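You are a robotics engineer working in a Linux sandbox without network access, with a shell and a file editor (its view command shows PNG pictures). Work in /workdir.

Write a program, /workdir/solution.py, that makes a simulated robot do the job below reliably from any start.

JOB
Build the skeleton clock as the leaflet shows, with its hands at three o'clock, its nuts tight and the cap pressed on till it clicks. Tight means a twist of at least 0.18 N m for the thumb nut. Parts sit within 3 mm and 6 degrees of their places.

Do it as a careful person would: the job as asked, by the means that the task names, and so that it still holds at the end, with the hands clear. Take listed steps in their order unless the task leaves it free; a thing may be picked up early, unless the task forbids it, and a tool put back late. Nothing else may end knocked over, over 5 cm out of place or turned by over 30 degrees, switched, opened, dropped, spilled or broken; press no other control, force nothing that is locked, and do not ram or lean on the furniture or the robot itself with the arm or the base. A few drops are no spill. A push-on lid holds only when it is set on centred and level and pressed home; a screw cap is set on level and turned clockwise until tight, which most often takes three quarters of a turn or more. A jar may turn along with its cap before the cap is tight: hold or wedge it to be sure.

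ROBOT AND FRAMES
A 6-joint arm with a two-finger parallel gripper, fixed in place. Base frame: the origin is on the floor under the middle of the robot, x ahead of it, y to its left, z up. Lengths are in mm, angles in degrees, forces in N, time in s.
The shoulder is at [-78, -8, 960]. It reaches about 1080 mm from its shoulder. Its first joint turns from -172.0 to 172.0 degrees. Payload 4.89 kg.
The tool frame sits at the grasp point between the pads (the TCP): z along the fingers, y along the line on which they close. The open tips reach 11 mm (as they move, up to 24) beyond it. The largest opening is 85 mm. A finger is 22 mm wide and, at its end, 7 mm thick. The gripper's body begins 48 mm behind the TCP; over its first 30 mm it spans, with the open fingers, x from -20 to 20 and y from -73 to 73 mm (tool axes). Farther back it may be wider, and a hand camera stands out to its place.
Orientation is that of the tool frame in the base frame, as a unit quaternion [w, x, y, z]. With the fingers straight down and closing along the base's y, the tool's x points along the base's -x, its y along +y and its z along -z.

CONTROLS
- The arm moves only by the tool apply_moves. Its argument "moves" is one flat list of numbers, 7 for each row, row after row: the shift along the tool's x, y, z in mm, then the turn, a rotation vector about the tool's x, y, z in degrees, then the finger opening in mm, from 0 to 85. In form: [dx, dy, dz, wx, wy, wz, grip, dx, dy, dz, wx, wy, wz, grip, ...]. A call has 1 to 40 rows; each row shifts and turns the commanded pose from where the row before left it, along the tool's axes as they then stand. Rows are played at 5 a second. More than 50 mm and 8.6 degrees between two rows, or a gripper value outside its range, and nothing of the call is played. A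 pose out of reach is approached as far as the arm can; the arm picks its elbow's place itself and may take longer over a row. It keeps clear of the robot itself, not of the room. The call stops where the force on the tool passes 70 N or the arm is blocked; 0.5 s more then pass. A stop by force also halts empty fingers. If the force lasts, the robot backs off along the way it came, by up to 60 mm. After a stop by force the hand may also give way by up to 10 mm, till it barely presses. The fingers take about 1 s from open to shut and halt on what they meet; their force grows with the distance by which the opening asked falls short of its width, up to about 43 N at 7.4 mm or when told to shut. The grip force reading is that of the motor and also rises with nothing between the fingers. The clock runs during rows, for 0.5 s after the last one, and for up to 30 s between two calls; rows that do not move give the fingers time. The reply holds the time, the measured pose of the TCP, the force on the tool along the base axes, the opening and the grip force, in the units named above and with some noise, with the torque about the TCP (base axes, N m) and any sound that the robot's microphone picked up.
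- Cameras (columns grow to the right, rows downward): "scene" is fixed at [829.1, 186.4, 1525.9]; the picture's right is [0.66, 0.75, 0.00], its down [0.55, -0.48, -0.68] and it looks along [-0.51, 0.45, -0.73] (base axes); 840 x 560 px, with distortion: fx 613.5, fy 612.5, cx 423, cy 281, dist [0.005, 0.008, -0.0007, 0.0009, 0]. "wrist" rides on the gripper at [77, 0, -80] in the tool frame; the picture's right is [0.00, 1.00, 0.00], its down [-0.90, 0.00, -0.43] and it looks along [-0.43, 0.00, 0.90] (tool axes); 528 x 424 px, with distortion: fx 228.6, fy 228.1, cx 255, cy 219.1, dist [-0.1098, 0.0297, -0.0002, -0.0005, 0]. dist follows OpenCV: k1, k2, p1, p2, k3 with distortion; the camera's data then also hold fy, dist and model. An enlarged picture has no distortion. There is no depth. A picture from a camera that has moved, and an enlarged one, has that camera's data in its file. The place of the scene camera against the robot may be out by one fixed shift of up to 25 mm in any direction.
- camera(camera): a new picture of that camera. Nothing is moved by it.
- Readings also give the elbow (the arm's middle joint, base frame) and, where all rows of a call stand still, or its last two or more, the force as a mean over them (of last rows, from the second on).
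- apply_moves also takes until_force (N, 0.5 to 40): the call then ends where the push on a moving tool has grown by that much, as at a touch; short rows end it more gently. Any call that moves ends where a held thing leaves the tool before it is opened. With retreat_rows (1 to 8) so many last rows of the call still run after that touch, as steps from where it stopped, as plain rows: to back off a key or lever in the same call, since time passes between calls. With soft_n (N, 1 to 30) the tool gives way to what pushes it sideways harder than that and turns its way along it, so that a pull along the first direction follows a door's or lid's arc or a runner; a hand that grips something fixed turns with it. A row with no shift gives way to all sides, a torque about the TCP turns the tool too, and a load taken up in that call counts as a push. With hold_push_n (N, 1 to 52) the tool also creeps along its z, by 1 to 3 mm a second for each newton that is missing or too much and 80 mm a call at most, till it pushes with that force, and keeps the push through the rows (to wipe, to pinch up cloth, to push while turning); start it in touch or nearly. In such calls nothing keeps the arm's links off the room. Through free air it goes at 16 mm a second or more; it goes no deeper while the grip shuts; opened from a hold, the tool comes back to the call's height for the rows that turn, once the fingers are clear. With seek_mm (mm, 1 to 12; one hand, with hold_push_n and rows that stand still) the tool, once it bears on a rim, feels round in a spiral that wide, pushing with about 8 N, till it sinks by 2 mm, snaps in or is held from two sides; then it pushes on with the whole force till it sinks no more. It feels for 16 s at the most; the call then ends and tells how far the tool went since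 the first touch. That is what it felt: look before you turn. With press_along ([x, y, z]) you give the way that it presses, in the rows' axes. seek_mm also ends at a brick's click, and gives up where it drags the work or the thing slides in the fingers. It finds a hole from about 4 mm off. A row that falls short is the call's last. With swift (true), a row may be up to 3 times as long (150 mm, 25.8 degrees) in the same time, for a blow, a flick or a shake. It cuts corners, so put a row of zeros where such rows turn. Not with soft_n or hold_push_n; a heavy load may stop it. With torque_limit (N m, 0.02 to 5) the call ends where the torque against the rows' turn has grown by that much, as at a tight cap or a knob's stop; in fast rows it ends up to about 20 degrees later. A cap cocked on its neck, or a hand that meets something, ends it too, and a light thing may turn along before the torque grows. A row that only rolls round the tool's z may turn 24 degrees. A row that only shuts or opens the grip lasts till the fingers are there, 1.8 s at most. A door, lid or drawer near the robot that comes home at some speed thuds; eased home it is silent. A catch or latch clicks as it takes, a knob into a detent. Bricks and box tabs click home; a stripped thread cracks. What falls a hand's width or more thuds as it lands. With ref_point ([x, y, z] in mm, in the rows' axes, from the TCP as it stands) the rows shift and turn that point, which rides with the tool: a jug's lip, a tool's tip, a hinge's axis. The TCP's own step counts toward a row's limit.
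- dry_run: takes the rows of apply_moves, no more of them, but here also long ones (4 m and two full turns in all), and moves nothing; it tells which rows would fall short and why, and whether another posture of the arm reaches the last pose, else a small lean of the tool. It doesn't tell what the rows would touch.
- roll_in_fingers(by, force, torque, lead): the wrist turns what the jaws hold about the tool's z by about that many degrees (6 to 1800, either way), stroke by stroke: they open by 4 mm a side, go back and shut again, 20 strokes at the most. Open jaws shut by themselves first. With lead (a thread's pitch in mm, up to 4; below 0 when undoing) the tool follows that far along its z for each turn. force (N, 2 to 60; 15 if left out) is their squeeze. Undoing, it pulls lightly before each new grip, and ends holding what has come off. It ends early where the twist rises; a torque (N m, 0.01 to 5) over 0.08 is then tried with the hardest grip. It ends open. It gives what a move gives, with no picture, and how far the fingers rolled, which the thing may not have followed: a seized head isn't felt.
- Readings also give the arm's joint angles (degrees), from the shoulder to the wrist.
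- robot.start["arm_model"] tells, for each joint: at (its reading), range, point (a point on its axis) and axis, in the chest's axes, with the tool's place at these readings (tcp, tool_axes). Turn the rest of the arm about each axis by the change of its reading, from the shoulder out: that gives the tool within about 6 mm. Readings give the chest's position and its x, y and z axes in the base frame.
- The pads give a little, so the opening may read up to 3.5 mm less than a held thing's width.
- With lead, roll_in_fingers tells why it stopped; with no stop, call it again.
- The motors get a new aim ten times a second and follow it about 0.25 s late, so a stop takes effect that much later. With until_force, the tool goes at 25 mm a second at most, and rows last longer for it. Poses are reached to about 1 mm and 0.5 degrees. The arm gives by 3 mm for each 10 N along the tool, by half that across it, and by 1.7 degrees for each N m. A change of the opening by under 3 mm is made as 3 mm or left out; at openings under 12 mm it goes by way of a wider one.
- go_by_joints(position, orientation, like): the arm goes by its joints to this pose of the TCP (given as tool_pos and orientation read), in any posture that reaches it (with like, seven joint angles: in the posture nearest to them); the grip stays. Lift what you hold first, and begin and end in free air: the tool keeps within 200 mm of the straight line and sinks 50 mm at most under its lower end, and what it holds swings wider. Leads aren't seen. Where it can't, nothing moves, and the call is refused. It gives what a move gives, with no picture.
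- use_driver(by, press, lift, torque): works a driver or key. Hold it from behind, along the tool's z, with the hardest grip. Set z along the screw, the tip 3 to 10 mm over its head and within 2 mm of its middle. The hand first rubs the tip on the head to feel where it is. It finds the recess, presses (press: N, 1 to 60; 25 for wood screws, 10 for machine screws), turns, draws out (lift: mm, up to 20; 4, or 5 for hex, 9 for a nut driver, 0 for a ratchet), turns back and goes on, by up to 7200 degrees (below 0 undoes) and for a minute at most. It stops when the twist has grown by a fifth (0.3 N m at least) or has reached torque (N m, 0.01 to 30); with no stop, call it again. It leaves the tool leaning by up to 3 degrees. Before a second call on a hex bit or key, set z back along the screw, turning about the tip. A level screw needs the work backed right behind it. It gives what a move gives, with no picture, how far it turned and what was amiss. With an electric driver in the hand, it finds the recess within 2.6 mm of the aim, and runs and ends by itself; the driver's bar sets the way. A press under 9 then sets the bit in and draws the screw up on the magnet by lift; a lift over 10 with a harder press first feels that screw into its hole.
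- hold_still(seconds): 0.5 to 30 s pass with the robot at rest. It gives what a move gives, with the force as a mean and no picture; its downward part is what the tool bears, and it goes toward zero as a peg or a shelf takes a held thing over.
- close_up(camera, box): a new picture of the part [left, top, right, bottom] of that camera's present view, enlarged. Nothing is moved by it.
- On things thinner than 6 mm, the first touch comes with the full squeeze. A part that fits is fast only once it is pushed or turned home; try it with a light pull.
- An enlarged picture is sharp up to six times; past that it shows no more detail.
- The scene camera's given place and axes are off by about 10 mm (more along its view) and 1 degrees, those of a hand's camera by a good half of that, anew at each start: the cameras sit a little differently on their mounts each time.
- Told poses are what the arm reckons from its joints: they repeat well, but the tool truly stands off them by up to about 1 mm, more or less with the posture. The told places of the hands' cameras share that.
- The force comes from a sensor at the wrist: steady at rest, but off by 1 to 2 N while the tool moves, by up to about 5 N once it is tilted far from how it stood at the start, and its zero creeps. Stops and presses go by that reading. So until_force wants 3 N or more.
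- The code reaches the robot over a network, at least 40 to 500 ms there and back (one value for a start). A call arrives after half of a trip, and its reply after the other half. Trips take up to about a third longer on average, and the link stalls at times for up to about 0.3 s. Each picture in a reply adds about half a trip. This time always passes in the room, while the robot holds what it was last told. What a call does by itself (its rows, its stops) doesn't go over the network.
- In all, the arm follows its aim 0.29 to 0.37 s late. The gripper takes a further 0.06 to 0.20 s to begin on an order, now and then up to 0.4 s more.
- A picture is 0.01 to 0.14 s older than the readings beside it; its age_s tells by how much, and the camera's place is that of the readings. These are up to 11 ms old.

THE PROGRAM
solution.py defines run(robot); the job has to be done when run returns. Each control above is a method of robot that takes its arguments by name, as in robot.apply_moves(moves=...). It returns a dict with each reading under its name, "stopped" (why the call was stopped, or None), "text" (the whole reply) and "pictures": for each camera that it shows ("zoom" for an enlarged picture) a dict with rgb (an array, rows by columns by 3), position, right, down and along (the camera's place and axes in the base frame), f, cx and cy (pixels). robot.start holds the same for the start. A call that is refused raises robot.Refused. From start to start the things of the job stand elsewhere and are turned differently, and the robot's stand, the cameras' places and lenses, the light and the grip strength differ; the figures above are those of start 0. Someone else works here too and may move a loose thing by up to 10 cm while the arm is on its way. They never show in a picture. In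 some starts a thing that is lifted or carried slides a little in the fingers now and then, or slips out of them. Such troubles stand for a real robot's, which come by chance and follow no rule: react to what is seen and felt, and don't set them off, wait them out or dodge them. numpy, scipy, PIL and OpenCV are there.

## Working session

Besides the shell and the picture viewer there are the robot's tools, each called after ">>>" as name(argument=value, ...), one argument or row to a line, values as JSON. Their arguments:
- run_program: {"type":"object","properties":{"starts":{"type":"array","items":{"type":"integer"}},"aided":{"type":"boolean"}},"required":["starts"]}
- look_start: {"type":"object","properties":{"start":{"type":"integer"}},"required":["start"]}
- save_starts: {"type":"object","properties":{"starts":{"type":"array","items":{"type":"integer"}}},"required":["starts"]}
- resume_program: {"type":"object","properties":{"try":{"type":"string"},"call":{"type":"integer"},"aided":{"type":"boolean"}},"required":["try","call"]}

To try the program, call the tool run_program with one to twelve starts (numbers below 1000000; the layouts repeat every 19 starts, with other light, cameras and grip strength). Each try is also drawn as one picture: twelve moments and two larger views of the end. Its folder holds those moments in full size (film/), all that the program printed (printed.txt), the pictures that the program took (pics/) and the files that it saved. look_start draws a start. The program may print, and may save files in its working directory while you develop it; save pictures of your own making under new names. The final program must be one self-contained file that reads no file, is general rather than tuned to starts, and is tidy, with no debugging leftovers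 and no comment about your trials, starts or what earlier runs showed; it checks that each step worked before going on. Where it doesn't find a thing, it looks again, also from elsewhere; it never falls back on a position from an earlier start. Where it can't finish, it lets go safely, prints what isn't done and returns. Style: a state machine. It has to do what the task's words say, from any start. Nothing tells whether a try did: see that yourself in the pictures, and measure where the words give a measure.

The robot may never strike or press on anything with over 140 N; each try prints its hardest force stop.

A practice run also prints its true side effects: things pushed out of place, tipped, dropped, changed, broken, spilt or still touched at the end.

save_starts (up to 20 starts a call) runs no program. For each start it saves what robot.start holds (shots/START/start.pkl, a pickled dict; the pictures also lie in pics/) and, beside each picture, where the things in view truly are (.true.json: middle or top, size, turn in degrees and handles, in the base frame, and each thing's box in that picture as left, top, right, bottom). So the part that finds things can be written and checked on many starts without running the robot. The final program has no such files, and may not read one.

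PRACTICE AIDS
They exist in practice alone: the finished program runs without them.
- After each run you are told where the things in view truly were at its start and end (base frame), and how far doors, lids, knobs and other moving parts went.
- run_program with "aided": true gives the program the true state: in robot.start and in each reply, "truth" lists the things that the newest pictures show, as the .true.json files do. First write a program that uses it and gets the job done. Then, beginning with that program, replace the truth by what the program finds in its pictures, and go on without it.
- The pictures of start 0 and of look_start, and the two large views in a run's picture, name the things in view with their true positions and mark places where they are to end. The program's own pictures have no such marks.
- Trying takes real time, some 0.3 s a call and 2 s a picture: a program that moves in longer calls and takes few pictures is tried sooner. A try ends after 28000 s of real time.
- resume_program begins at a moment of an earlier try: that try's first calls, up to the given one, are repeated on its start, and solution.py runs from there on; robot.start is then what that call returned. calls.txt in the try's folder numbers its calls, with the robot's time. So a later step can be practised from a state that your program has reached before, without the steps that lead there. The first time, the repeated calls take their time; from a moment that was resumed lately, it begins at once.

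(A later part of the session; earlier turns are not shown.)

```bash
cd /workdir && cat src/g_machine.py | head -420
```

```text
# --------------------------------------------------------------------------- the state machine

BENCH_HEIGHT = 740      # about where a work table is looked for; the board's screws then tell
MAX_SETBACKS = 16       # in one step
TIGHT = 0.18            # N m
TWIST_MARGINS = (0.05, 0.03, 0.02, 0.01, 0)                 # for the sensor's noise, try by try
HARDEST_PRESS = 56
STEEPEST = 72           # how far a part may lean after a fall
SURVEY_BOX = (120, 45, 390, 262)
SURVEY_ROWS = ((490, 0, (-33, -11, 11, 33)), (630, 0, (33, 11, -11, -33)),
               (770, 8, (-34, -17, 0, 17, 34)))            # distance out, lean, bearings
CALIBRATION_STATIONS = ((0, 0, 270, 0), (0, 0, 270, 100), (0, 0, 270, -100), (0, 0, 140, -100),
                        (0, 0, 140, 0), (0, 0, 140, 100), (-30, 110, 190, 0),
                        (-30, -110, 190, 0))               # out, aside, up and roll
SIDESTEPS = [*around(1.1, count=5), *around(2.2, count=8)]
WIGGLES = (1.2, -1.2, 2.4, -2.4, 3.6, -3.6, 5, -5)


class State(Enum):
    FIND_BOARD = auto()
    CALIBRATE = auto()
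    SURVEY = auto()
    SEARCH_CLOCK = auto()
    LOCATE = auto()
    CHOOSE_GRASP = auto()
    DRAG = auto()
    GRASP = auto()
    SET_ASIDE = auto()
    ALIGN = auto()
    INSERT = auto()
    START_THREAD = auto()
    RUN_DOWN = auto()
    TIGHTEN = auto()
    RELEASE = auto()
    PRESS = auto()
    VERIFY = auto()
    RECOVER = auto()
    INSPECT = auto()
    GIVE_UP = auto()
    DONE = auto()


@dataclass
class Progress:
    """How the present step stands."""
    setbacks: int = 0
    spin: float = 0                 # the way that its part faces on the board
    height: float = 0               # of a nut on its stud
    tries: int = 0                  # strokes or presses since the part was set on
    tight: bool = False
    searched: bool = False          # the table has been looked over since the part was last held
    snags: list = field(default_factory=list)       # where the finger tips have met something


class Builder:
    """Each state is the method of its name, which returns the next state."""

    def __init__(self, robot):
        self.robot, self.arm = robot, Arm(robot)
        self.eye = Eye(robot, self.arm)
        self.troubles = Trouble, robot.Refused
        scene = robot.start["pictures"]["scene"]
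        way = (BENCH_HEIGHT - scene["position"][2]) / scene["along"][2]
        self.work_bearing = bearing(scene["position"] + way * scene["along"])
        self.board, self.calibrated = None, False
        self.fitted = []                # the pose on the board of each part that is done
        self.loose = []                 # sightings of parts that lie about
        self.shots, self.overview, self.scans = [], [], 0
        self.target, self.close_views, self.hold = None, [], None
        self.spot = None                # where the target is to be put down, if not on the clock
        self.now = Progress()

    def run(self):
        state = State.FIND_BOARD
        while state is not State.DONE:
            try:
                state = getattr(self, state.name.lower())()
            except self.troubles as trouble:
                print(f"{state.name}: {trouble}")
                self.now.setbacks += 1
                state = State.RECOVER
            if self.now.setbacks > MAX_SETBACKS and state is not State.DONE:
                state = State.GIVE_UP

    # ---- what the states share

    @property
    def step(self):
        return STEPS[len(self.fitted)]

    @property
    def table(self):
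        return BENCH_HEIGHT if self.board is None else self.board[2, 3]

    @property
    def pin(self):
        return self.step.pose(self.board, 0)[:3, 3]

    @property
    def wanted(self):
        """The models of the present step's part, standing and tumbled."""
        return [self.step.model, *TUMBLED.get(self.step.model, [])]

    def needed(self):
        return list(dict.fromkeys(self.wanted + [step.model for step in STEPS[len(self.fitted):]]))

    def clock(self):
        return [Sighting(BOARD, self.board)] + [Sighting(step.model, self.board @ place)
                                                for step, place in zip(STEPS, self.fitted)]

    def relief(self):
        """The known things, but for the part in work."""
        if self.board is None:
            return Relief(self.table, self.table * UP[None])
        others = [thing for thing in self.loose if thing.score > 0.5 and thing is not self.target]
        return Relief(self.table, np.vstack([thing.tops for thing in self.clock() + others]))

    def move(self, goal, grip=None):
        """Rises, travels over everything and ends at the goal or as far above it as is safe."""
        arm = self.arm
        opening = arm.opening if grip is None else max(arm.opening, grip)
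        poses = route(arm.aim, goal, self.relief(), min(opening, WIDE_OPEN), arm.load)
        if grip not in (None, arm.grip) and norm(poses[0] - arm.aim) > 1:
            arm.travel(poses[:1])
        arm.travel(poses, grip)

    def look_from(self, tool):
        self.move(tool, None if self.arm.load else WIDE_OPEN)

    def look_closely(self, model, frame, margin):
        """Takes two views of a part, or of where it should be, leaning a little as it does."""
        self.close_views, point = [], carry(frame, model.top)
        out, left, _ = 30 * frame[:3, 2] @ facing_out(point)[:3, :3] * (tilt_of(frame) > 35)
        for aside in (18, -18):
            self.look_from(viewpoint(point, 230, aside - left, -round(out)))
            self.close_views.append(self.eye.look_at(model, frame, margin))
        return self.close_views

    def scan(self):
        """Pictures of the whole work place, taken from somewhere else each time."""
        offset = (0, 9, -9)[self.scans % 3]
        self.scans, shots = self.scans + 1, []
        for out, lean, bearings in SURVEY_ROWS:
            for angle in bearings:
                eye = (shift(*SHOULDER[:2], self.table + 380)
                       @ turn(z=self.work_bearing + angle + offset) @ shift(out))
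                self.look_from(eye @ turn(y=-lean) @ DOWN @ shift(*-CAMERA[:3, 3]))
                shots.append(self.eye.shoot(SURVEY_BOX))
        self.shots = shots

    def screws_from(self, tools, margin):
        """The board's screws as seen from each tool pose, found without trusting its last pose."""
        seen = []
        for tool in tools:
            self.look_from(tool)
            view = self.eye.look(carry(self.board, SCREWS[:, None] + around(margin, count=8)))
            found = candidates(BOARD, [view], self.board, (-12, 0, 12), within=140)
            found = max([sight(BOARD, self.board, [view], fine=False), *found],
                        key=lambda sighting: sighting.score)
            if found.score > 0.3:
                seen += [(view, *screw) for screw in screws_seen(view, found.pose, 2.5)]
        return seen

    def glance_at_board(self):
        """Renews the board's pose from where the camera is. Returns whether it is in its place."""
        view = self.eye.look(carry(self.board, SCREWS[:, None] + around(10, count=8)))
        seen = [(view, *screw) for screw in screws_seen(view, self.board, 2.5)]
        if seen:
            board, _, misses = fit_board(self.board, seen)
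            if misses.max() < 0.6 and (len(seen) > 1 or rate(BOARD, board, [view]) > 0.15):
                self.board = board
                return True
        return rate(BOARD, self.board, [view]) > (0.18 if self.arm.load else 0.3)

    def follow_board(self):
        """Finds the board again after it has been shifted."""
        middle = carry(self.board, SCREWS.mean(0))
        seen = self.screws_from([viewpoint(middle, 340, aside) for aside in (14, -14)], 100)
        board, _, misses = fit_board(self.board, seen)
        if len(seen) < 4 or np.median(misses) > 0.7:
            raise Trouble("the backboard is not where it was")
        self.board = board

    def measure_load(self):
        """Renews the held part's place in the fingers. Returns whether it was seen there."""
        arm = self.arm
        view = self.eye.look_at(arm.load.model, arm.part, 10, past_load=False)
        load = fit_in_hand(arm.load, view.camera @ inverse(self.eye.mount), view)
        arm.load = load or arm.load
        return bool(load)

    def height_of_part(self):
        return self.arm.part[2, 3] - self.table

    def turn_nut(self, angle, swing, sink=0, **options):
        """Turns the tool clockwise about the stud, by `swing` a row at most, and then sinks.

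        Returns why it stopped and how far it turned."""
        arm, begin = self.arm, self.arm.aim
        if tilt_of(arm.tool @ DOWN) < 1.5 and norm((arm.tool[:3, 3] - self.pin)[:2]) < 0.8:
            poses = [begin @ turn(z=angle * t) for t in span(0, 1, swing / max(abs(angle), 1))]
        else:
            poses = [spun(begin, -angle * t, self.pin + arm.slack)
                     for t in span(0, 1, min(swing, 8) / max(abs(angle), 1))]
        stop = arm.play(poses + [raised(poses[-1], -sink)] * bool(sink), **options)
        turned = -heading((arm.aim @ inverse(begin))[:3, 0])
        return stop, angle / 2 + wrap(turned - angle / 2)

    def roll_over(self):
        """Tips the held part, which stands on its rim, towards its foot; it turns in the pads."""
        arm, model = self.arm, self.arm.load.model
        back = -unit((arm.part @ model.attitude)[:3, 2] * [1, 1, 0])
        arc = np.radians(span(0, 50, 4))[:, None]
        ways = model.width / 2 * (np.sin(arc) * back + (np.cos(arc) - 1) * UP) - 3 * UP
        arm.play([shift(*way) @ arm.aim for way in ways], until_force=35)

    def on_pin(self):
        """Looks at the present step's pin. Returns a sighting of its part there, or None."""
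        step, model = self.step, self.step.model
        views = self.look_closely(model, step.pose(self.board, step.seat, self.now.spin), 12)
        if not self.glance_at_board():
            self.follow_board()
            views = self.look_closely(model, step.pose(self.board, step.seat, self.now.spin), 12)
        seat, rise = step.pose(self.board, step.seat), step.pin[2] - step.seat
        found = [threaded(model, views, seat, rise)]
        least = 0.42 if model is NUT else 0.3       # a bare stud on the dial's bar is like a nut
        if found[0].score < least + 0.1:
            askew = candidates(model, views, seat, span(0, rise, 2), 15, fine=True, tilt=STEEPEST)
            found += [thing for thing in askew if thing.score > SURE_SCORE]
        found = max(found, key=lambda sighting: sighting.score)
        return found if found.score > least else None

    # ---- the states

    def find_board(self):
        self.scan()
        level, found = shift(z=self.table), []
        for shot in self.shots:
            found += candidates(BOARD, [self.eye.view_of(shot)], level, (-24, -12, 0, 12, 24))
        found = max(found, key=lambda sighting: sighting.score, default=None)
        if not found or found.score < SURE_SCORE:
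            raise Trouble("the backboard is not seen")
        self.board = pose(rotation((0, 0, heading(found.pose[:3, 0]))), found.pose[:3, 3])
        return State.CALIBRATE

    def calibrate(self):
        """Finds the camera's true place on the gripper from the board's screws."""
        middle = carry(self.board, SCREWS.mean(0))
        tools = [facing_out(middle) @ shift(*place) @ turn(z=roll) @ DOWN
                 for *place, roll in CALIBRATION_STATIONS]
        tools += [viewpoint(middle, 290, *lean) for lean in ((22, 0), (0, 25), (-22, 0))]
        seen = self.screws_from(tools, 25)
        if len(seen) < 24:
            raise Trouble("too few of the backboard's screws are seen")
        misses = fit_board(self.board, seen, calibrate=True)[2]
        seen = [screw for screw, miss in zip(seen, misses) if miss < 1.3]
        if len(seen) < 0.8 * len(misses):
            raise Trouble("the views of the backboard do not agree")
        self.board, correction, _ = fit_board(self.board, seen, calibrate=True)
        self.eye.mount, self.calibrated = self.eye.mount @ correction, True
        ring = np.vstack([around(radius, 0, 60, (0, 20)) for radius in (165, 180)])
        self.eye.balance(self.shots, carry(self.board, ring))
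        return State.SURVEY

    def survey(self):
        """Finds the parts that are still needed."""
        if not self.shots:
            self.scan()
        views, level = [self.eye.view_of(shot) for shot in self.shots], shift(z=self.table)
        found = [sighting for model in self.needed()
                 for sighting in candidates(model, views, level, span(0, 21, 3))]
        if self.now.setbacks:
            found += candidates(self.step.model, views, level, span(0, 30, 5), tilt=STEEPEST)
        self.loose = distinct([sighting for sighting in found if sighting.score > LEAST_SCORE
                               and stands_free(sighting, views)], self.clock())
        self.now.searched = True
        self.overview, self.shots = [view.reduced(self.board[:3, 3], 0.7) for view in views], []
        return State.LOCATE

    def search_clock(self):
        """Looks for a part that is not on the table: it may have fallen onto the clock."""
        middle, views = carry(self.board, (0, 20, 35)), []
        for lean in ((20, 0), (0, 0), (0, 25), (-20, 0)):
            self.look_from(viewpoint(middle, 300, *lean))
            views.append(self.eye.look(middle + around(150)))
        found = [sighting for model in self.wanted for sighting in
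                 candidates(model, views, shift(*middle), span(-35, 40, 3), within=170, tilt=48)]
        found = distinct(found, self.clock()[1:])
        if not found:
            raise Trouble(f"the {self.step.model.name} is not seen")
        self.loose = found + self.loose
        return State.LOCATE

    def locate(self):
        """Takes a close look at the next part."""
        wanted, self.target = self.wanted, None
        guess = next((thing for thing in self.loose if thing.model in wanted), None)
        if not guess:
            return State.SEARCH_CLOCK
        views = self.look_closely(guess.model, guess.pose, 30)
        level = shift(*guess.pose[:2, 3], self.table)
        heights = span(0, 21, 3) + max(0, guess.pose[2, 3] - self.table - 18)
        found = [sight(guess.model, guess.pose, views)]
        for rival in self.needed():
            found += candidates(rival, views, level, heights, within=40, fine=rival in wanted)
        found = [thing for thing in found if thing.pose[2, 3] > self.table - 3]
        found = [thing for thing in distinct(found, self.clock()[1:]) if thing.score > SURE_SCORE]
        farther = [thing for thing in self.loose if norm((thing.top - guess.top)[:2]) > 20]
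        self.loose = found + distinct(farther, found)
        self.target = next((thing for thing in found if thing.model in wanted), None)
        if self.target:
            return State.CHOOSE_GRASP
        self.now.setbacks += 0.5
        return State.LOCATE

    def choose_grasp(self):
        """Chooses a grasp that serves at the pin too, or else one to put the part down with."""
        model, relief = self.target.model, self.relief()
        self.target.pose = laid_flat(model, self.target.pose, self.table)
        felt = Relief(self.table, np.vstack([relief.points, *self.now.snags]))
        planner = righting_grasps if model.upright else grasps
        options = planner(self.target, felt, self.close_views)
        if not options:
            return State.DRAG
        self.hold, self.spot = None, None
        if not model.upright:
            self.hold = best_grasp(options, self.step, self.board, relief)
        if self.hold is None:
            self.hold, self.spot = staging(self.target, options, relief, self.overview)
        return State.GRASP

    def drag(self):
        """Slides a part that is hemmed in, or too far off, along under the finger tips."""
        arm, target = self.arm, self.target
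        tool, way = dragging(target, self.relief(), self.overview)
        self.move(raised(tool, 25))
        arm.set_grip(SHUT)
        arm.settle(raised(tool, 15))
        if not arm.lower(20, force=4):
            raise Trouble(f"the {target.model.name} is not felt")
        push = dict(hold_push_n=7, press_along=[-float(part) for part in arm.aim[2, :3]])
        arm.play([arm.aim] * 6 + between(arm.aim, shift(*way) @ arm.aim, stride=3), **push)
        arm.aim = arm.tool
        arm.go(raised(arm.aim, 20), stride=10)
        target.pose = shift(*(arm.tool - tool)[:2, 3]) @ target.pose
        self.now.setbacks += 1
        return State.LOCATE

    def grasp(self):
        arm, target = self.arm, self.target
        model = target.model
        above = approach(target, target.pose @ self.hold)
        self.move(above, open_width(model))
        arm.go(above, stride=5, until_force=6)
        view = self.eye.look_at(model, target.pose, 5)
        if showing(model, target.pose, [view], 72):
            frame = refine(model, target.pose, [*self.close_views, view], (1, 1, 1, 2, 2, 2))
            if rate(model, frame, [view]) < 0.42 * target.score:
                raise Trouble(f"the {model.name} is no longer where it lay")
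            target.pose = laid_flat(model, frame, self.table)
        tool = target.pose @ self.hold
        arm.settle(approach(target, tool))
        arm.go(arm.aim @ inverse(approach(target, tool)) @ tool, stride=2.5, until_force=6)
        if norm((arm.tool - tool)[:3, 3]) > 3:
            self.now.snags.append(carry(arm.tool, finger_tips(arm.opening)))
            raise Trouble("the fingers came down on something")
        arm.set_grip(SHUT)
        if abs(arm.opening - (model.width - 1)) > 3:
            raise Trouble(f"the fingers closed to {arm.opening} mm, not on the {model.name}")
        held = inverse(arm.tool) @ target.pose
        arm.load = Load(model, shift(y=-carry(held, model.waist)[1]) @ held)
        self.loose = [thing for thing in self.loose if thing is not target]
        self.target, self.now.searched = None, False
        return State.ALIGN if self.spot is None else State.SET_ASIDE

    def set_aside(self):
        """Puts the part down on bare table, upright, to take it again in a better way."""
        arm, spot, self.spot = self.arm, self.spot, None
        model = arm.load.model
        if spot is None:
            spot = free_spot(arm.load, arm.tool[:3, 3], self.relief(), self.overview)
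        self.move(arm.load.tool_for(spot))
        if not model.upright:
            self.measure_load()
        arm.go(arm.load.tool_for(raised(spot, 22)), stride=5, until_force=6)
        arm.slack = (arm.aim - arm.tool)[:3, 3]
        if not arm.lower(arm.part[2, 3] - spot[2, 3] + 7, force=5):
            raise Trouble(f"the {model.name} does not come to rest on the table")
        if model.upright is BELL:
            self.roll_over()
        if model.upright:
            spot = shift(*carry(arm.part, model.waist)[:2], self.table)
        self.loose.insert(0, Sighting(model.upright or model, spot))
        arm.ease()
        arm.let_go(open_width(model))
        self.now.setbacks += 1
        return State.LOCATE

    def align(self):
        """Carries the part over its pin, and measures the board and the part once more."""
        arm, step = self.arm, self.step
        cost, spin = placing(step, self.board, arm.load, self.relief())
        if cost == math.inf:
            return State.SET_ASIDE
        self.move(arm.load.tool_for(step.pose(self.board, step.pin[2] + 10, spin)))
        if not self.glance_at_board():
            self.follow_board()
            self.move(arm.load.tool_for(step.pose(self.board, step.pin[2] + 10, spin)))
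        if not self.measure_load():
            return State.SET_ASIDE
        if not step.spins:
            spin = heading((inverse(self.board) @ arm.part)[:3, 0])
        hover = arm.load.tool_for(step.pose(self.board, step.pin[2] + 3, spin))
        if (norm((hover - arm.tool)[:2, 3]) > 9 or angle_of(inverse(hover) @ arm.tool) > 16
                or effort(hover, arm.load, self.relief(), open_width(step.model)) == math.inf):
            raise Trouble(f"the {step.model.name} has moved in the fingers")
        arm.settle(hover)
        self.now, arm.snapped = Progress(self.now.setbacks, spin), False
```

```bash
cd /workdir && sed -n 420,600p src/g_machine.py; cat src/f_plan.py
```

```text
        self.now, arm.snapped = Progress(self.now.setbacks, spin), False
        return State.INSERT

    def insert(self):
        """Lowers the part till it is home; where it catches, tries a little to each side."""
        arm, step = self.arm, self.step
        home = step.rest or step.seat
        sidesteps, wiggles = iter(SIDESTEPS), iter(WIGGLES)
        while True:
            if not arm.lower(self.height_of_part() - home + 2.5):
                arm.lower(3, force=5)
            if self.height_of_part() > home + 1.5:
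                self.measure_load()
            height = self.height_of_part()
            if height <= home + 1.5:
                return State.START_THREAD if step.model is NUT else State.RELEASE
            arm.go(raised(arm.aim, 3.5))
            if step.model.symmetry and height < step.pin[2] - 3:
                wiggle = next(wiggles, None)
                if wiggle is None:
                    raise Trouble(f"the {step.model.name} catches {height - home:.0f} mm too high")
                offset = turn(z=wiggle)
            else:
                sidestep = next(sidesteps, None)
                if sidestep is None:
                    raise Trouble(f"the {step.model.name} does not find its pin")
                offset = shift(*sidestep)
            goal = arm.load.tool_for(step.pose(self.board, height + 1.5, self.now.spin) @ offset)
            arm.go(arm.aim @ inverse(arm.tool) @ goal)

    def start_thread(self):
        """Turns the nut onto its stud, and tries with a light pull that the thread has caught."""
        arm = self.arm
        self.turn_nut(FIRST_TURN, 6)
        low, self.now.height = arm.tool[2, 3], min(self.height_of_part(), self.step.rest)
        arm.go(raised(arm.aim, low + 3 - arm.aim[2, 3]))
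        if arm.tool[2, 3] > low + 1.5:
            raise Trouble("the thread has not caught")
        arm.go(raised(arm.aim, -3))
        arm.let_go(STROKE_OPENING)
        return State.RUN_DOWN

    def run_down(self):
        """Turns the nut, stroke by stroke, till it bears."""
        arm, step, now = self.arm, self.step, self.now
        load, first, last = stroke(step, self.board, self.relief())
        tool = load.tool_for(step.pose(self.board, now.height, first))
        self.move(tool, STROKE_OPENING)
        arm.settle(raised(tool, 12))
        arm.lower(12)
        lead = THREAD_PITCH * (first - last) / 360
        for _ in range(math.ceil((now.height - step.seat + 3) / lead)):
            stop, turned = self.turn_nut(first - last, 16, grip=SHUT, torque_limit=0.15)
            if abs(arm.opening - NUT.width) > 3:
                raise Trouble("the nut is not between the fingers")
            sink = np.clip(THREAD_PITCH * turned / 360, 0, max(now.height - step.seat, 0))
            now.height, now.tries = now.height - sink, now.tries + 1
            self.turn_nut(-turned, 22, sink, grip=STROKE_OPENING)
            if stop and (now.height < step.seat + 2 or turned < 30):
                return State.TIGHTEN
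        raise Trouble("the nut does not come to bear")

    def tighten(self):
        """Turns on in small steps till three readings show the twist. The pads cannot give
        much more than is asked for; past that they slip on the rim."""
        arm, twists = self.arm, []
        for margin in TWIST_MARGINS:
            zero = arm.steady_twist_about(self.pin)
            arm.set_grip(SHUT)
            for _ in range(14):
                self.turn_nut(3, 1.5)
                twists.append(arm.twist_about(self.pin) - zero)
                if sum(twist > TIGHT + margin for twist in twists) >= 3:
                    self.now.tight = True
                    return State.RELEASE
            self.turn_nut(-42, 8, grip=STROKE_OPENING)
        raise Trouble("the nut does not get tight")

    def release(self):
        if self.arm.load:
            self.arm.ease()
        self.arm.let_go(open_width(self.step.model))
        return State.VERIFY

    def press(self):
        """Presses the cap home with the shut finger tips."""
        arm, step = self.arm, self.step
        top, tips = step.pose(self.board, step.rest + 15), shift(z=-finger_reach(SHUT))
        tool = min((top @ turn(z=spin) @ turn(y=-pitch) @ DOWN @ tips
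                    for spin in range(0, 360, 15) for pitch in (0, 6, 12)),
                   key=lambda tool: strain(raised(tool, 20)) + tilt_of(tool @ DOWN))
        self.move(raised(tool, 20))
        arm.set_grip(SHUT)
        arm.settle(raised(tool, 6))
        arm.lower(9, force=6)
        for _ in range(20):
            arm.go(raised(arm.aim, -2))
            if arm.snapped or arm.force[2] > HARDEST_PRESS:
                break
        self.now.tries += 1
        arm.go(raised(tool, 20), stride=10)
        return State.VERIFY

    def verify(self):
        """Looks how the part sits on its pin, and so what is left to do in this step."""
        step, now = self.step, self.now
        found, self.target = self.on_pin(), None
        if not found:
            now.setbacks += 1
            return State.SURVEY
        place = inverse(step.pose(self.board, 0)) @ found.pose
        height, spin = place[2, 3], heading(place[:3, 0])
        centred = norm(place[:2, 3]) < 2 and tilt_of(place) < 6 and height < step.pin[2] - 0.5
        facing = min((abs(wrap(spin - wanted)) for wanted in step.spins), default=0) < 3
        secured = self.arm.snapped if step.model is CAP else now.tight or step.model is not NUT
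        if centred and facing and secured and height < step.seat + 2.4:
            print(f"done: {step.name}")
            self.fitted.append(step.pose(np.eye(4), step.seat, spin))
            self.now = Progress()
            return State.LOCATE if len(self.fitted) < len(STEPS) else State.INSPECT
        now.setbacks += 1
        if centred and step.model is CAP and now.tries < 2:
            return State.PRESS
        if centred and step.model is NUT and (not now.tries or height < step.rest - 1.5):
            now.height = height
            return State.RUN_DOWN
        if found.score < SURE_SCORE and not now.searched:
            return State.SURVEY
        self.target = found
        return State.CHOOSE_GRASP

    def recover(self):
        arm = self.arm
        if not self.calibrated:
            self.board = None
            return State.FIND_BOARD
        if arm.load:
            return State.SET_ASIDE if arm.load.model.upright else State.ALIGN
        if arm.grip == SHUT:
            arm.set_grip(open_width(self.step.model))
        return State.SURVEY if self.target else State.VERIFY

    def inspect(self):
        """Looks whether the hands still tell the time, and draws the hand back."""
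        with suppress(*self.troubles):
            views = self.look_closely(DIAL, self.board @ shift(z=70), 5)
            self.glance_at_board()
            for step in STEPS:
                if step.model in (HOUR_HAND, MINUTE_HAND):
                    seat = step.pose(self.board, step.seat, step.spins[0])
                    found = threaded(step.model, views, seat, 1)
                    if abs(heading((inverse(seat) @ found.pose)[:3, 0])) > 6:
                        print("not done:", step.name)
            self.move(viewpoint(self.board[:3, 3], 380), WIDE_OPEN)
        return State.DONE

    def give_up(self):
        """Puts down what is held and draws the hand back."""
        arm = self.arm
        print("not done:", ", ".join(step.name for step in STEPS[len(self.fitted):]))
        with suppress(*self.troubles):
            if arm.load:
                self.set_aside()
        with suppress(*self.troubles):
            if arm.load:
                arm.lower(self.height_of_part(), force=5)
            if arm.grip == SHUT:
                arm.let_go(open_width(self.step.model))
            self.move(raised(arm.aim, 80))
        return State.DONE


def run(robot):
    Builder(robot).run()


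# --------------------------------------------------------------------------- planning

CLUTTER_HEIGHT = 14     # of the peg board and the dial's rest, which are not searched for
LOOSE_HEIGHT = 45       # a loose part stays under this, wherever it is put


class Relief:
    """The height of the known things over each square millimetre of the table."""

    def __init__(self, table, points, clutter=CLUTTER_HEIGHT):
        self.table, self.points, self.clutter = table, points, clutter
        self.corner = points[:, :2].min(0) - 40
        cells = np.rint(points[:, :2] - self.corner).astype(int)
        self.map = np.full(cells.max(0) + 41, table, np.float32)
        np.maximum.at(self.map, tuple(cells.T), points[:, 2])
        self.widened = {}

    def height(self, points, margin):
        """The greatest height within `margin` of each point."""
        if margin not in self.widened:
            brush = cv2.getStructuringElement(cv2.MORPH_ELLIPSE, (2 * margin + 1,) * 2)
            self.widened[margin] = cv2.dilate(self.map, brush)
        cells = np.rint(points[:, :2] - self.corner).astype(int)
        return self.widened[margin][tuple(np.clip(cells, 0, np.array(self.map.shape) - 1).T)]

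    def room(self, points, margin, floor=0):
        """How far the points could sink; all over the table something `floor` high may stand."""
        return float((points[:, 2] - np.maximum(self.height(points, margin),
                                                self.table + floor)).min())

    def crowding(self, tool, opening):
        """How hemmed in the hand is at this pose; infinite if it would touch something."""
        fingers, body = carry(tool, finger_points(round(opening))), bulk(tool)
        if self.room(fingers, 2) < -0.5 or self.room(body, 5, self.clutter) < 2:
            return math.inf
        return (sum(self.room(fingers, margin) < -0.5 for margin in (4, 7, 11))
                + sum(self.room(body, 11, self.clutter) < room for room in (6, 12, 20)))

    def lift_needed(self, tool, opening, load):
        """How far the pose has to be raised to travel safely there."""
        points = [carry(tool, finger_points(round(opening))[::3]), bulk(tool)[::3]]
        if load:
            points.append(carry(tool @ load.pose, load.model.body))
        return max(0.0, 10 - self.room(np.vstack(points), 24, LOOSE_HEIGHT))


def bulk(tool):
    """Points of the gripper's body, its camera and the underside of the wrist."""
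    under = np.vstack([around(WRIST_RADIUS, -20, 16), around(40, -WRIST_RADIUS, 16)])
    return np.vstack([carry(tool, BODY_POINTS), *(joint + under for joint in wrist_of(tool))])


def within_reach(tool):
    """The pose, drawn towards or pushed away from the robot as far as the arm needs."""
    outward = facing_out(tool[:3, 3])[:3, 0]
    tool = shift(*outward * max(0, 430 - distance_out(tool[:3, 3]))) @ tool
    while posture(tool)[0] > MAX_STRETCH + 1:
        tool = shift(*-2 * outward) @ tool
    return tool


def sweep(start, goal):
    """Poses from start to goal that turn about the vertical the way the last joint allows."""
    relative = Rotation.from_matrix(goal[:3, :3] @ start[:3, :3].T).as_quat()
    short = wrap(2 * math.degrees(math.atan2(relative[2], relative[3])))
    rest = rotation_vector(start[:3, :3].T @ rotation((0, 0, -short)) @ goal[:3, :3])
    way = (goal - start)[:3, 3]
    for angle in (short, short - math.copysign(360, short)):
        count = math.ceil(max(norm(way) / 30, (abs(angle) + norm(rest)) / 7, 1))
        poses = [pose(rotation((0, 0, angle * t)) @ start[:3, :3] @ rotation(rest * t),
                      start[:3, 3] + way * t) for t in np.linspace(0, 1, count + 1)]
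        if np.abs(np.diff([posture(within_reach(step))[1] for step in poses])).max() < 90:
            break
    return poses


def route(start, goal, relief, opening, load=None):
    """Poses that lead up from the start, over everything in between and to above the goal."""
    poses = [within_reach(step) for step in sweep(start, goal)]
    for _ in range(2):
        needed = np.array([relief.lift_needed(step, opening, load) for step in poses])
        heights = np.array([step[2, 3] for step in poses])
        safe = maximum_filter1d(np.where(needed > 0, heights + needed, 0), 3)
        steps = np.abs(np.subtract.outer(np.arange(len(poses)), np.arange(len(poses))))
        lifts = np.maximum((safe - 15 * steps).max(1) - heights, 0)
        poses = [within_reach(raised(step, lift)) for step, lift in zip(poses, lifts)]
    return poses


def grasp_of(model, spin, pitch, roll, tip_height):
    """The tool's pose in the frame of a part that it holds across the bore.

    A pitched finger leads with one corner, which is brought near the bore so that the pad
    still covers it."""
    lean = math.radians(abs(pitch))
    beside = np.clip(1.5 / max(math.tan(lean), 1e-6), 3, 11 * math.cos(lean))
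    corner = math.copysign(1, pitch)
    return (turn(z=spin) @ shift(-corner * beside, 0, tip_height)
            @ turn(y=-pitch) @ DOWN @ turn(x=roll)
            @ shift(-corner * 11, 0, -finger_reach(model.width)))


def laid_flat(model, frame, table):
    """A pose that is level and on the table within the error of sight, made exactly so."""
    if tilt_of(frame) < 3.5 and frame[2, 3] < table + 1.3:
        frame = aligned(frame, frame[:3, 2], UP, model.top)
        frame[2, 3] = table
    return frame


def open_width(model):
    return model.width + (10 if model is BELL else 13)


def approach(sighting, tool):
    """The pose from which the fingers slide down round the part."""
    model = sighting.model
    if model.upright:
        return tool @ shift(z=-24)
    return shift(*sighting.pose[:3, 2] * (model.top[2] - model.tip_height + 10)) @ tool


def cheapest(options):
    return min(options, key=lambda option: option[0])


def effort(tool, load, relief, opening):
    """The cost of taking or leaving a part at this tool pose, coming straight from above."""
    cost = strain(tool)
    if cost < math.inf:
        cost += max(relief.crowding(tool, opening), relief.crowding(tool, load.model.width))
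    if cost < math.inf:
        cost += strain(raised(tool, relief.lift_needed(tool, opening, load))) / 4
    return cost


def grasps(sighting, relief, views, higher=0):
    """(cost, grasp) for the ways to take the part from where it lies, the cheapest first."""
    model, options = sighting.model, []
    opening = open_width(model)
    tip_height = max(model.tip_height, relief.table + 0.2 - sighting.pose[2, 3]) + higher
    spins, rolls = range(0, 360, 12), (0,)
    if model is BRIDGE:
        spins, rolls = (0, 180), (0, -7, 7, -14, 14, -20, 20)
    pitches = [sign * pitch for pitch in (8, 14, 20, 26, 32, 38, 44, 50) for sign in (1, -1)]
    for spin, pitch, roll in itertools.product(spins, [0, *pitches], rolls):
        grasp = grasp_of(model, spin, pitch, roll, tip_height)
        tool = sighting.pose @ grasp
        cost = effort(tool, Load(model, inverse(grasp)), relief, opening)
        if cost == math.inf or relief.crowding(approach(sighting, tool), opening) == math.inf:
            continue
        cost += abs(pitch) / 5 + abs(roll) / 2
        if pitch > 20:
            cost += 14                              # the camera would see the part edge on
        if model.symmetry == 360:                   # a pointer is best seen between the fingers
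            cost += 6 * (grasp[1, 0] < -0.2) + 3 * (abs(grasp[1, 1]) > 0.3)
        if model.tip_height < 5 and sighting.pose[2, 3] < relief.table + 10:
            cost += 12 * np.mean(looks_bare(carry(tool, finger_tips(opening)), views) == 0)
        options.append((cost, grasp))
    if not options and higher < 4.5:
        return grasps(sighting, relief, views, higher + 1.5)
    return sorted(options, key=lambda option: option[0])


def resting(load):
    """(cost, pose) for putting the held part down at the origin. A tumbled part is turned over
    so far that it falls onto its foot, or at least from its head onto its side."""
    model, options = load.model, []
    if not model.upright:
        return 0, np.eye(4)
    goal = 15 if tilt_of(model.attitude) < 115 else 80
    for lean in range(-36, 49, 4):
        tool = DOWN @ turn(y=lean)
        frame = tool @ load.pose
        hub = carry(frame, model.waist)
        lowest = min(carry(tool, finger_tips(model.width))[:, 2].min(),
                     carry(frame, model.tops)[:, 2].min())
        fall = hub[2] - lowest - model.width / 2
        cost = max(0, tilt_of(frame @ model.attitude) - goal) / 3 + abs(lean) / 8 + max(0, fall - 3)
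        options.append((cost, shift(-hub[0], -hub[1], -lowest) @ frame))
    return cheapest(options)


def righting_grasps(sighting, relief, views):
    """(cost, grasp) for the ways to take a tumbled part across its hub, the cheapest first."""
    model, part, options = sighting.model, sighting.pose @ sighting.model.attitude, []
    opening, reach = open_width(model), finger_reach(model.width)
    axis = carry(part, model.upright.waist + np.outer(np.arange(-4.5, 5), UP))
    pointer = carry(part, model.upright.tops)
    floor = max(sighting.pose[2, 3], relief.table) + 0.8
    for spin, lean, aside in itertools.product(range(0, 360, 15), range(-32, 49, 8),
                                               range(-10, 11, 2)):
        tool = (shift(*axis.mean(0)) @ turn(z=heading(part[:3, 2]) + spin) @ DOWN @ turn(y=lean)
                @ shift(aside, 0, -reach))
        if abs(tool[:3, 1] @ part[:3, 2]) > 0.12:
            continue
        room = carry(tool, finger_tips(model.width))[:, 2].min() - floor
        tool = tool @ shift(z=min(7, room / -tool[2, 2]))
        x, _, z = abs(carry(inverse(tool), axis)).T
        covered = ((x < 10.5) & (z < reach - 0.5)).sum()
        x, y, z = carry(inverse(tool), pointer).T
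        if covered < 4 or ((abs(x) < 12) & (abs(y) > model.width / 2 + 1.5) & (z < reach + 1)
                           & (abs(y) < opening / 2 + 13)).any():
            continue
        load = Load(model, inverse(tool) @ sighting.pose)
        cost = effort(tool, load, relief, opening)
        if cost < math.inf and relief.crowding(approach(sighting, tool), opening) < math.inf:
            cost += resting(load)[0] + abs(lean) / 8 + 2 * max(0, 8 - covered)
            cost += 12 * np.mean(looks_bare(carry(tool, finger_tips(opening)), views) == 0)
            options.append((cost, inverse(load.pose)))
    return sorted(options, key=lambda option: option[0])


def dragging(sighting, relief, views):
    """A pose that sets the shut finger tips on the part, and a shift that slides it clear."""
    model, body = sighting.model, carry(sighting.pose, sighting.model.body[::3])
    least_room = min(relief.room(body, 1), 0) - 1.5

    def tightness(way):
        if any(relief.room(body + way * share, 1) < least_room for share in (0.3, 0.6, 1)):
            return math.inf
        return (sum(relief.room(body + way, margin) < -2 for margin in (8, 16, 24))
                + max(0, distance_out(sighting.top + way) - 850) / 10
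                - 6 * looks_bare((body + way) * [1, 1, 0] + relief.table * UP, views).mean())

    way, options = min(around(40, count=16), key=tightness), []
    for touch, spin, pitch in itertools.product([model.top, *model.face[::4]], range(0, 360, 20),
                                                (0, 10, 20, 30, -10, -20, -30)):
        tool = (shift(*carry(sighting.pose, touch)) @ turn(z=spin) @ turn(y=-pitch) @ DOWN
                @ shift(-9 * np.sign(pitch), 0, -finger_reach(SHUT)))
        options.append((strain(raised(tool, 20)) + abs(pitch) / 5 + norm(touch - model.top) / 2
                        + max(relief.crowding(shift(*way * share) @ tool, SHUT)
                              for share in (0, 0.5, 1)), tool))
    cost, tool = cheapest(options)
    if cost + tightness(way) == math.inf:
        raise Trouble(f"the {model.name} cannot be taken where it lies")
    return tool, way


@dataclass(eq=False)
class Step:
    """One part of the leaflet: the pin that takes it and where it ends on the board."""
    name: str
    model: Model
    pin: tuple
    seat: float                     # height of its foot when it is home
    rest: float = 0                 # and where it stops when it is only set on, if higher
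    spins: tuple = ()               # the ways it may face; any if empty

    def pose(self, board, height, spin=0):
        return board @ shift(*self.pin[:2], height) @ turn(z=spin)


STEPS = [Step("copper gear", COPPER_GEAR, PIN_A, 18.5),
         Step("steel gear", STEEL_GEAR, PIN_B, 18.5),
         Step("brass gear", BRASS_GEAR, ARBOR, 18.5),
         Step("bridge", BRIDGE, ARBOR, 50.5, spins=(0, 180)),
         Step("dial", DIAL, ARBOR, 56.5, spins=(0,)),
         Step("left thumb nut", NUT, LEFT_STUD, 59.5, rest=66),
         Step("right thumb nut", NUT, RIGHT_STUD, 59.5, rest=66),
         Step("bell", BELL, BELL_STUD, 30.5),
         Step("bell's thumb nut", NUT, BELL_STUD, 52, rest=58),
         Step("hour hand at three", HOUR_HAND, ARBOR, 70.5, spins=(-90,)),
         Step("minute hand at twelve", MINUTE_HAND, ARBOR, 80.5, spins=(0,)),
         Step("cap", CAP, ARBOR, 91.5, rest=92.5)]
THREAD_PITCH, FIRST_TURN, STROKE_OPENING = 1.25, 100, 35


def placing(step, board, load, relief):
    """(cost, spin) of the easiest way to set the held part on its pin."""
    turns = span(0, FIRST_TURN, 20) if step.model is NUT else (0,)
    options = []
    for spin in step.spins or range(0, 360, 12):
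        tools = [load.tool_for(step.pose(board, step.rest or step.seat, spin - angle))
                 for angle in turns]
        options.append((max(map(strain, tools)), spin, tools))
    easiest = math.inf, 0
    for least, spin, tools in sorted(options, key=lambda option: option[0]):
        if least < easiest[0]:
            cost = max(effort(tool, load, relief, open_width(step.model)) for tool in tools)
            easiest = min(easiest, (cost, spin))
    return easiest


def best_grasp(options, step, board, relief):
    """The cheapest upright grasp that also lets the part be set on its pin, or None."""
    chosen, least, placings = None, math.inf, {}
    for cost, grasp in options:
        if cost < least and grasp[2, 0] > -0.36 and abs(grasp[2, 1]) < 0.01:
            kind = grasp.tobytes() if step.spins else round(grasp[2, 0], 2)
            if kind not in placings:
                placings[kind] = placing(step, board, Load(step.model, inverse(grasp)), relief)[0]
            if cost + placings[kind] < least:
                chosen, least = grasp, cost + placings[kind]
    return chosen


def stroke(step, board, relief):
    """How to hold a nut for turning it, and its spin at the start and the end of a stroke."""
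    spins, options = range(0, 720, 10), []
    for pitch in (0, 8, 14, 20, 26, 32):
        load = Load(NUT, inverse(grasp_of(NUT, 0, pitch, 0, NUT.tip_height)))
        free = [strain(load.tool_for(step.pose(board, step.rest + 15, spin))) < 2.2
                and relief.crowding(load.tool_for(step.pose(board, step.seat, spin)),
                                    STROKE_OPENING) < math.inf for spin in spins[:36]]
        for easy, run in itertools.groupby(spins, key=lambda spin: free[spin % 360 // 10]):
            run = list(run)
            length = run[-1] - run[0]
            if easy and length >= 40:
                options.append((min(length, 130) - 3 * pitch + length / 100, load, run[-1], run[0]))
    if not options:
        raise Trouble("there is no room to turn the nut")
    return best(options, 1)[0][1:]


def free_spot(load, near, relief, views):
    """A pose on bare table, well within reach, at which the held part can be put down."""
    pitch, rest = 5, resting(load)[1]
    axis = np.arange(-650, 651, pitch)
    cells = carry(shift(*near[:2], relief.table), grid(axis, axis, [0]))
    bare = (looks_bare(cells, views) > 0.5) & (relief.height(cells, 4) < relief.table + 0.5)
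    bare = cv2.medianBlur(bare.reshape(len(axis), -1).astype(np.uint8), 3)
    bare[[0, -1]], bare[:, [0, -1]] = 0, 0
    patches = cv2.connectedComponents(bare, connectivity=4)[1]
    bare = (patches == np.bincount(patches[bare > 0], minlength=2).argmax()) * bare
    space = pitch * cv2.distanceTransform(bare, cv2.DIST_L2, 5)
    taken = cells[bare.ravel() == 0] + CLUTTER_HEIGHT * UP
    relief = Relief(relief.table, np.vstack([relief.points, taken]), clutter=0)
    options = []
    for spin in range(0, 360, 20):
        foot = carry(turn(z=spin) @ rest, load.model.body[::5])[:, :2] / pitch
        for index in 3 * np.argwhere(space[::3, ::3] > 30):
            cell = cells[index[0] * len(axis) + index[1]]
            gap = space[tuple(np.clip(np.rint(index + foot).astype(int), 0, len(axis) - 1).T)].min()
            if gap >= 15 and 520 < distance_out(cell) < 860:
                options.append((norm(cell - near) / 150 - min(gap, 40) / 8,
                                pose(rotation((0, 0, spin)), cell) @ rest))
    chosen, least = None, math.inf
    for cost, spot in sorted(options, key=lambda option: option[0]):
        tool = raised(load.tool_for(spot), 8)
        if cost < least and cost + strain(tool) < least:
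            cost += effort(tool, load, relief, open_width(load.model))
            if cost < least:
                chosen, least = spot, cost
    if chosen is None:
        raise Trouble("there is no free place on the table")
    return chosen


def staging(sighting, options, relief, views):
    """One of the grasps, and a place on the table at which that grasp can put the part down."""
    for _, grasp in options[:8]:
        with suppress(Trouble):
            load = Load(sighting.model, inverse(grasp))
            return grasp, free_spot(load, sighting.top, relief, views)
    raise Trouble(f"there is no place to put the {sighting.model.name} down")


def fit_in_hand(load, tool, view):
    """Where the held part is in the fingers, or None if the view does not show it there.

    One view tells little about distance. So the part is taken to have stayed put, or to have
    sagged under its weight, unless the finest edges speak clearly for a shift to the side."""
    model, expected = load.model, tool @ load.pose
    limit = 36 if model.symmetry == 72 else 14
    spins = span(-limit, limit, 80 / model.radius) if model.symmetry else [0]
    side, pads = unit(np.cross(tool[:3, 1], UP)), carry(tool, (0, 0, finger_reach(model.width) - 4))
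    slides = grid(range(-7, 8), range(-4, 10), range(-16, 17, 4))
    poses = np.array([pose(rotation(swing * tool[:3, 1]), pads + aside * side - sag * UP)
                      for aside, sag, swing in slides]) @ shift(*-pads) @ expected
    poses = poses[:, None] @ np.array([turn(z=a) for a in spins])
    edges = model.edges_with(COARSE)
    scores = agreement(model, edges[::len(edges) // 90 + 1], poses, view.reduced(pads))
    scores = scores.reshape(len(slides), -1) - (abs(slides) @ [0.02, 0.004, 0.002])[:, None]
    still = np.abs(slides).sum(1).argmin()
    starts = [(poses[still, scores[still].argmax()], (0.5, 0.5, 0.01, 0.3, 0.3, 3))]
    for _ in range(8):
        slide, spin = np.unravel_index(scores.argmax(), scores.shape)
        starts.append((poses[slide, spin], (0.05, 0.05, 2, 2, 2, 3)))
        scores[(abs(slides - slides[slide]) <= [0, 1, 4]).all(1)] = -1
    fits = np.array([refine(model, start, [view], slack, FINE_STAGES) for start, slack in starts])
    moves = carry(inverse(expected), pads) @ fits[:, :3, :3].transpose(0, 2, 1)
    moves += fits[:, :3, 3] - pads
    doubt = 0.08 * np.maximum(abs(moves @ side) - 0.5, 0) + 0.01 * abs(moves[:, 2])
    doubt[1:] += 0.03
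    scores = agreement(model, model.edges_with(FINE), fits, view.reduced(pads, 3.5))
    likeliest = (scores - doubt).argmax()
    return Load(model, inverse(tool) @ fits[likeliest]) if scores[likeliest] > 0.2 else None
```

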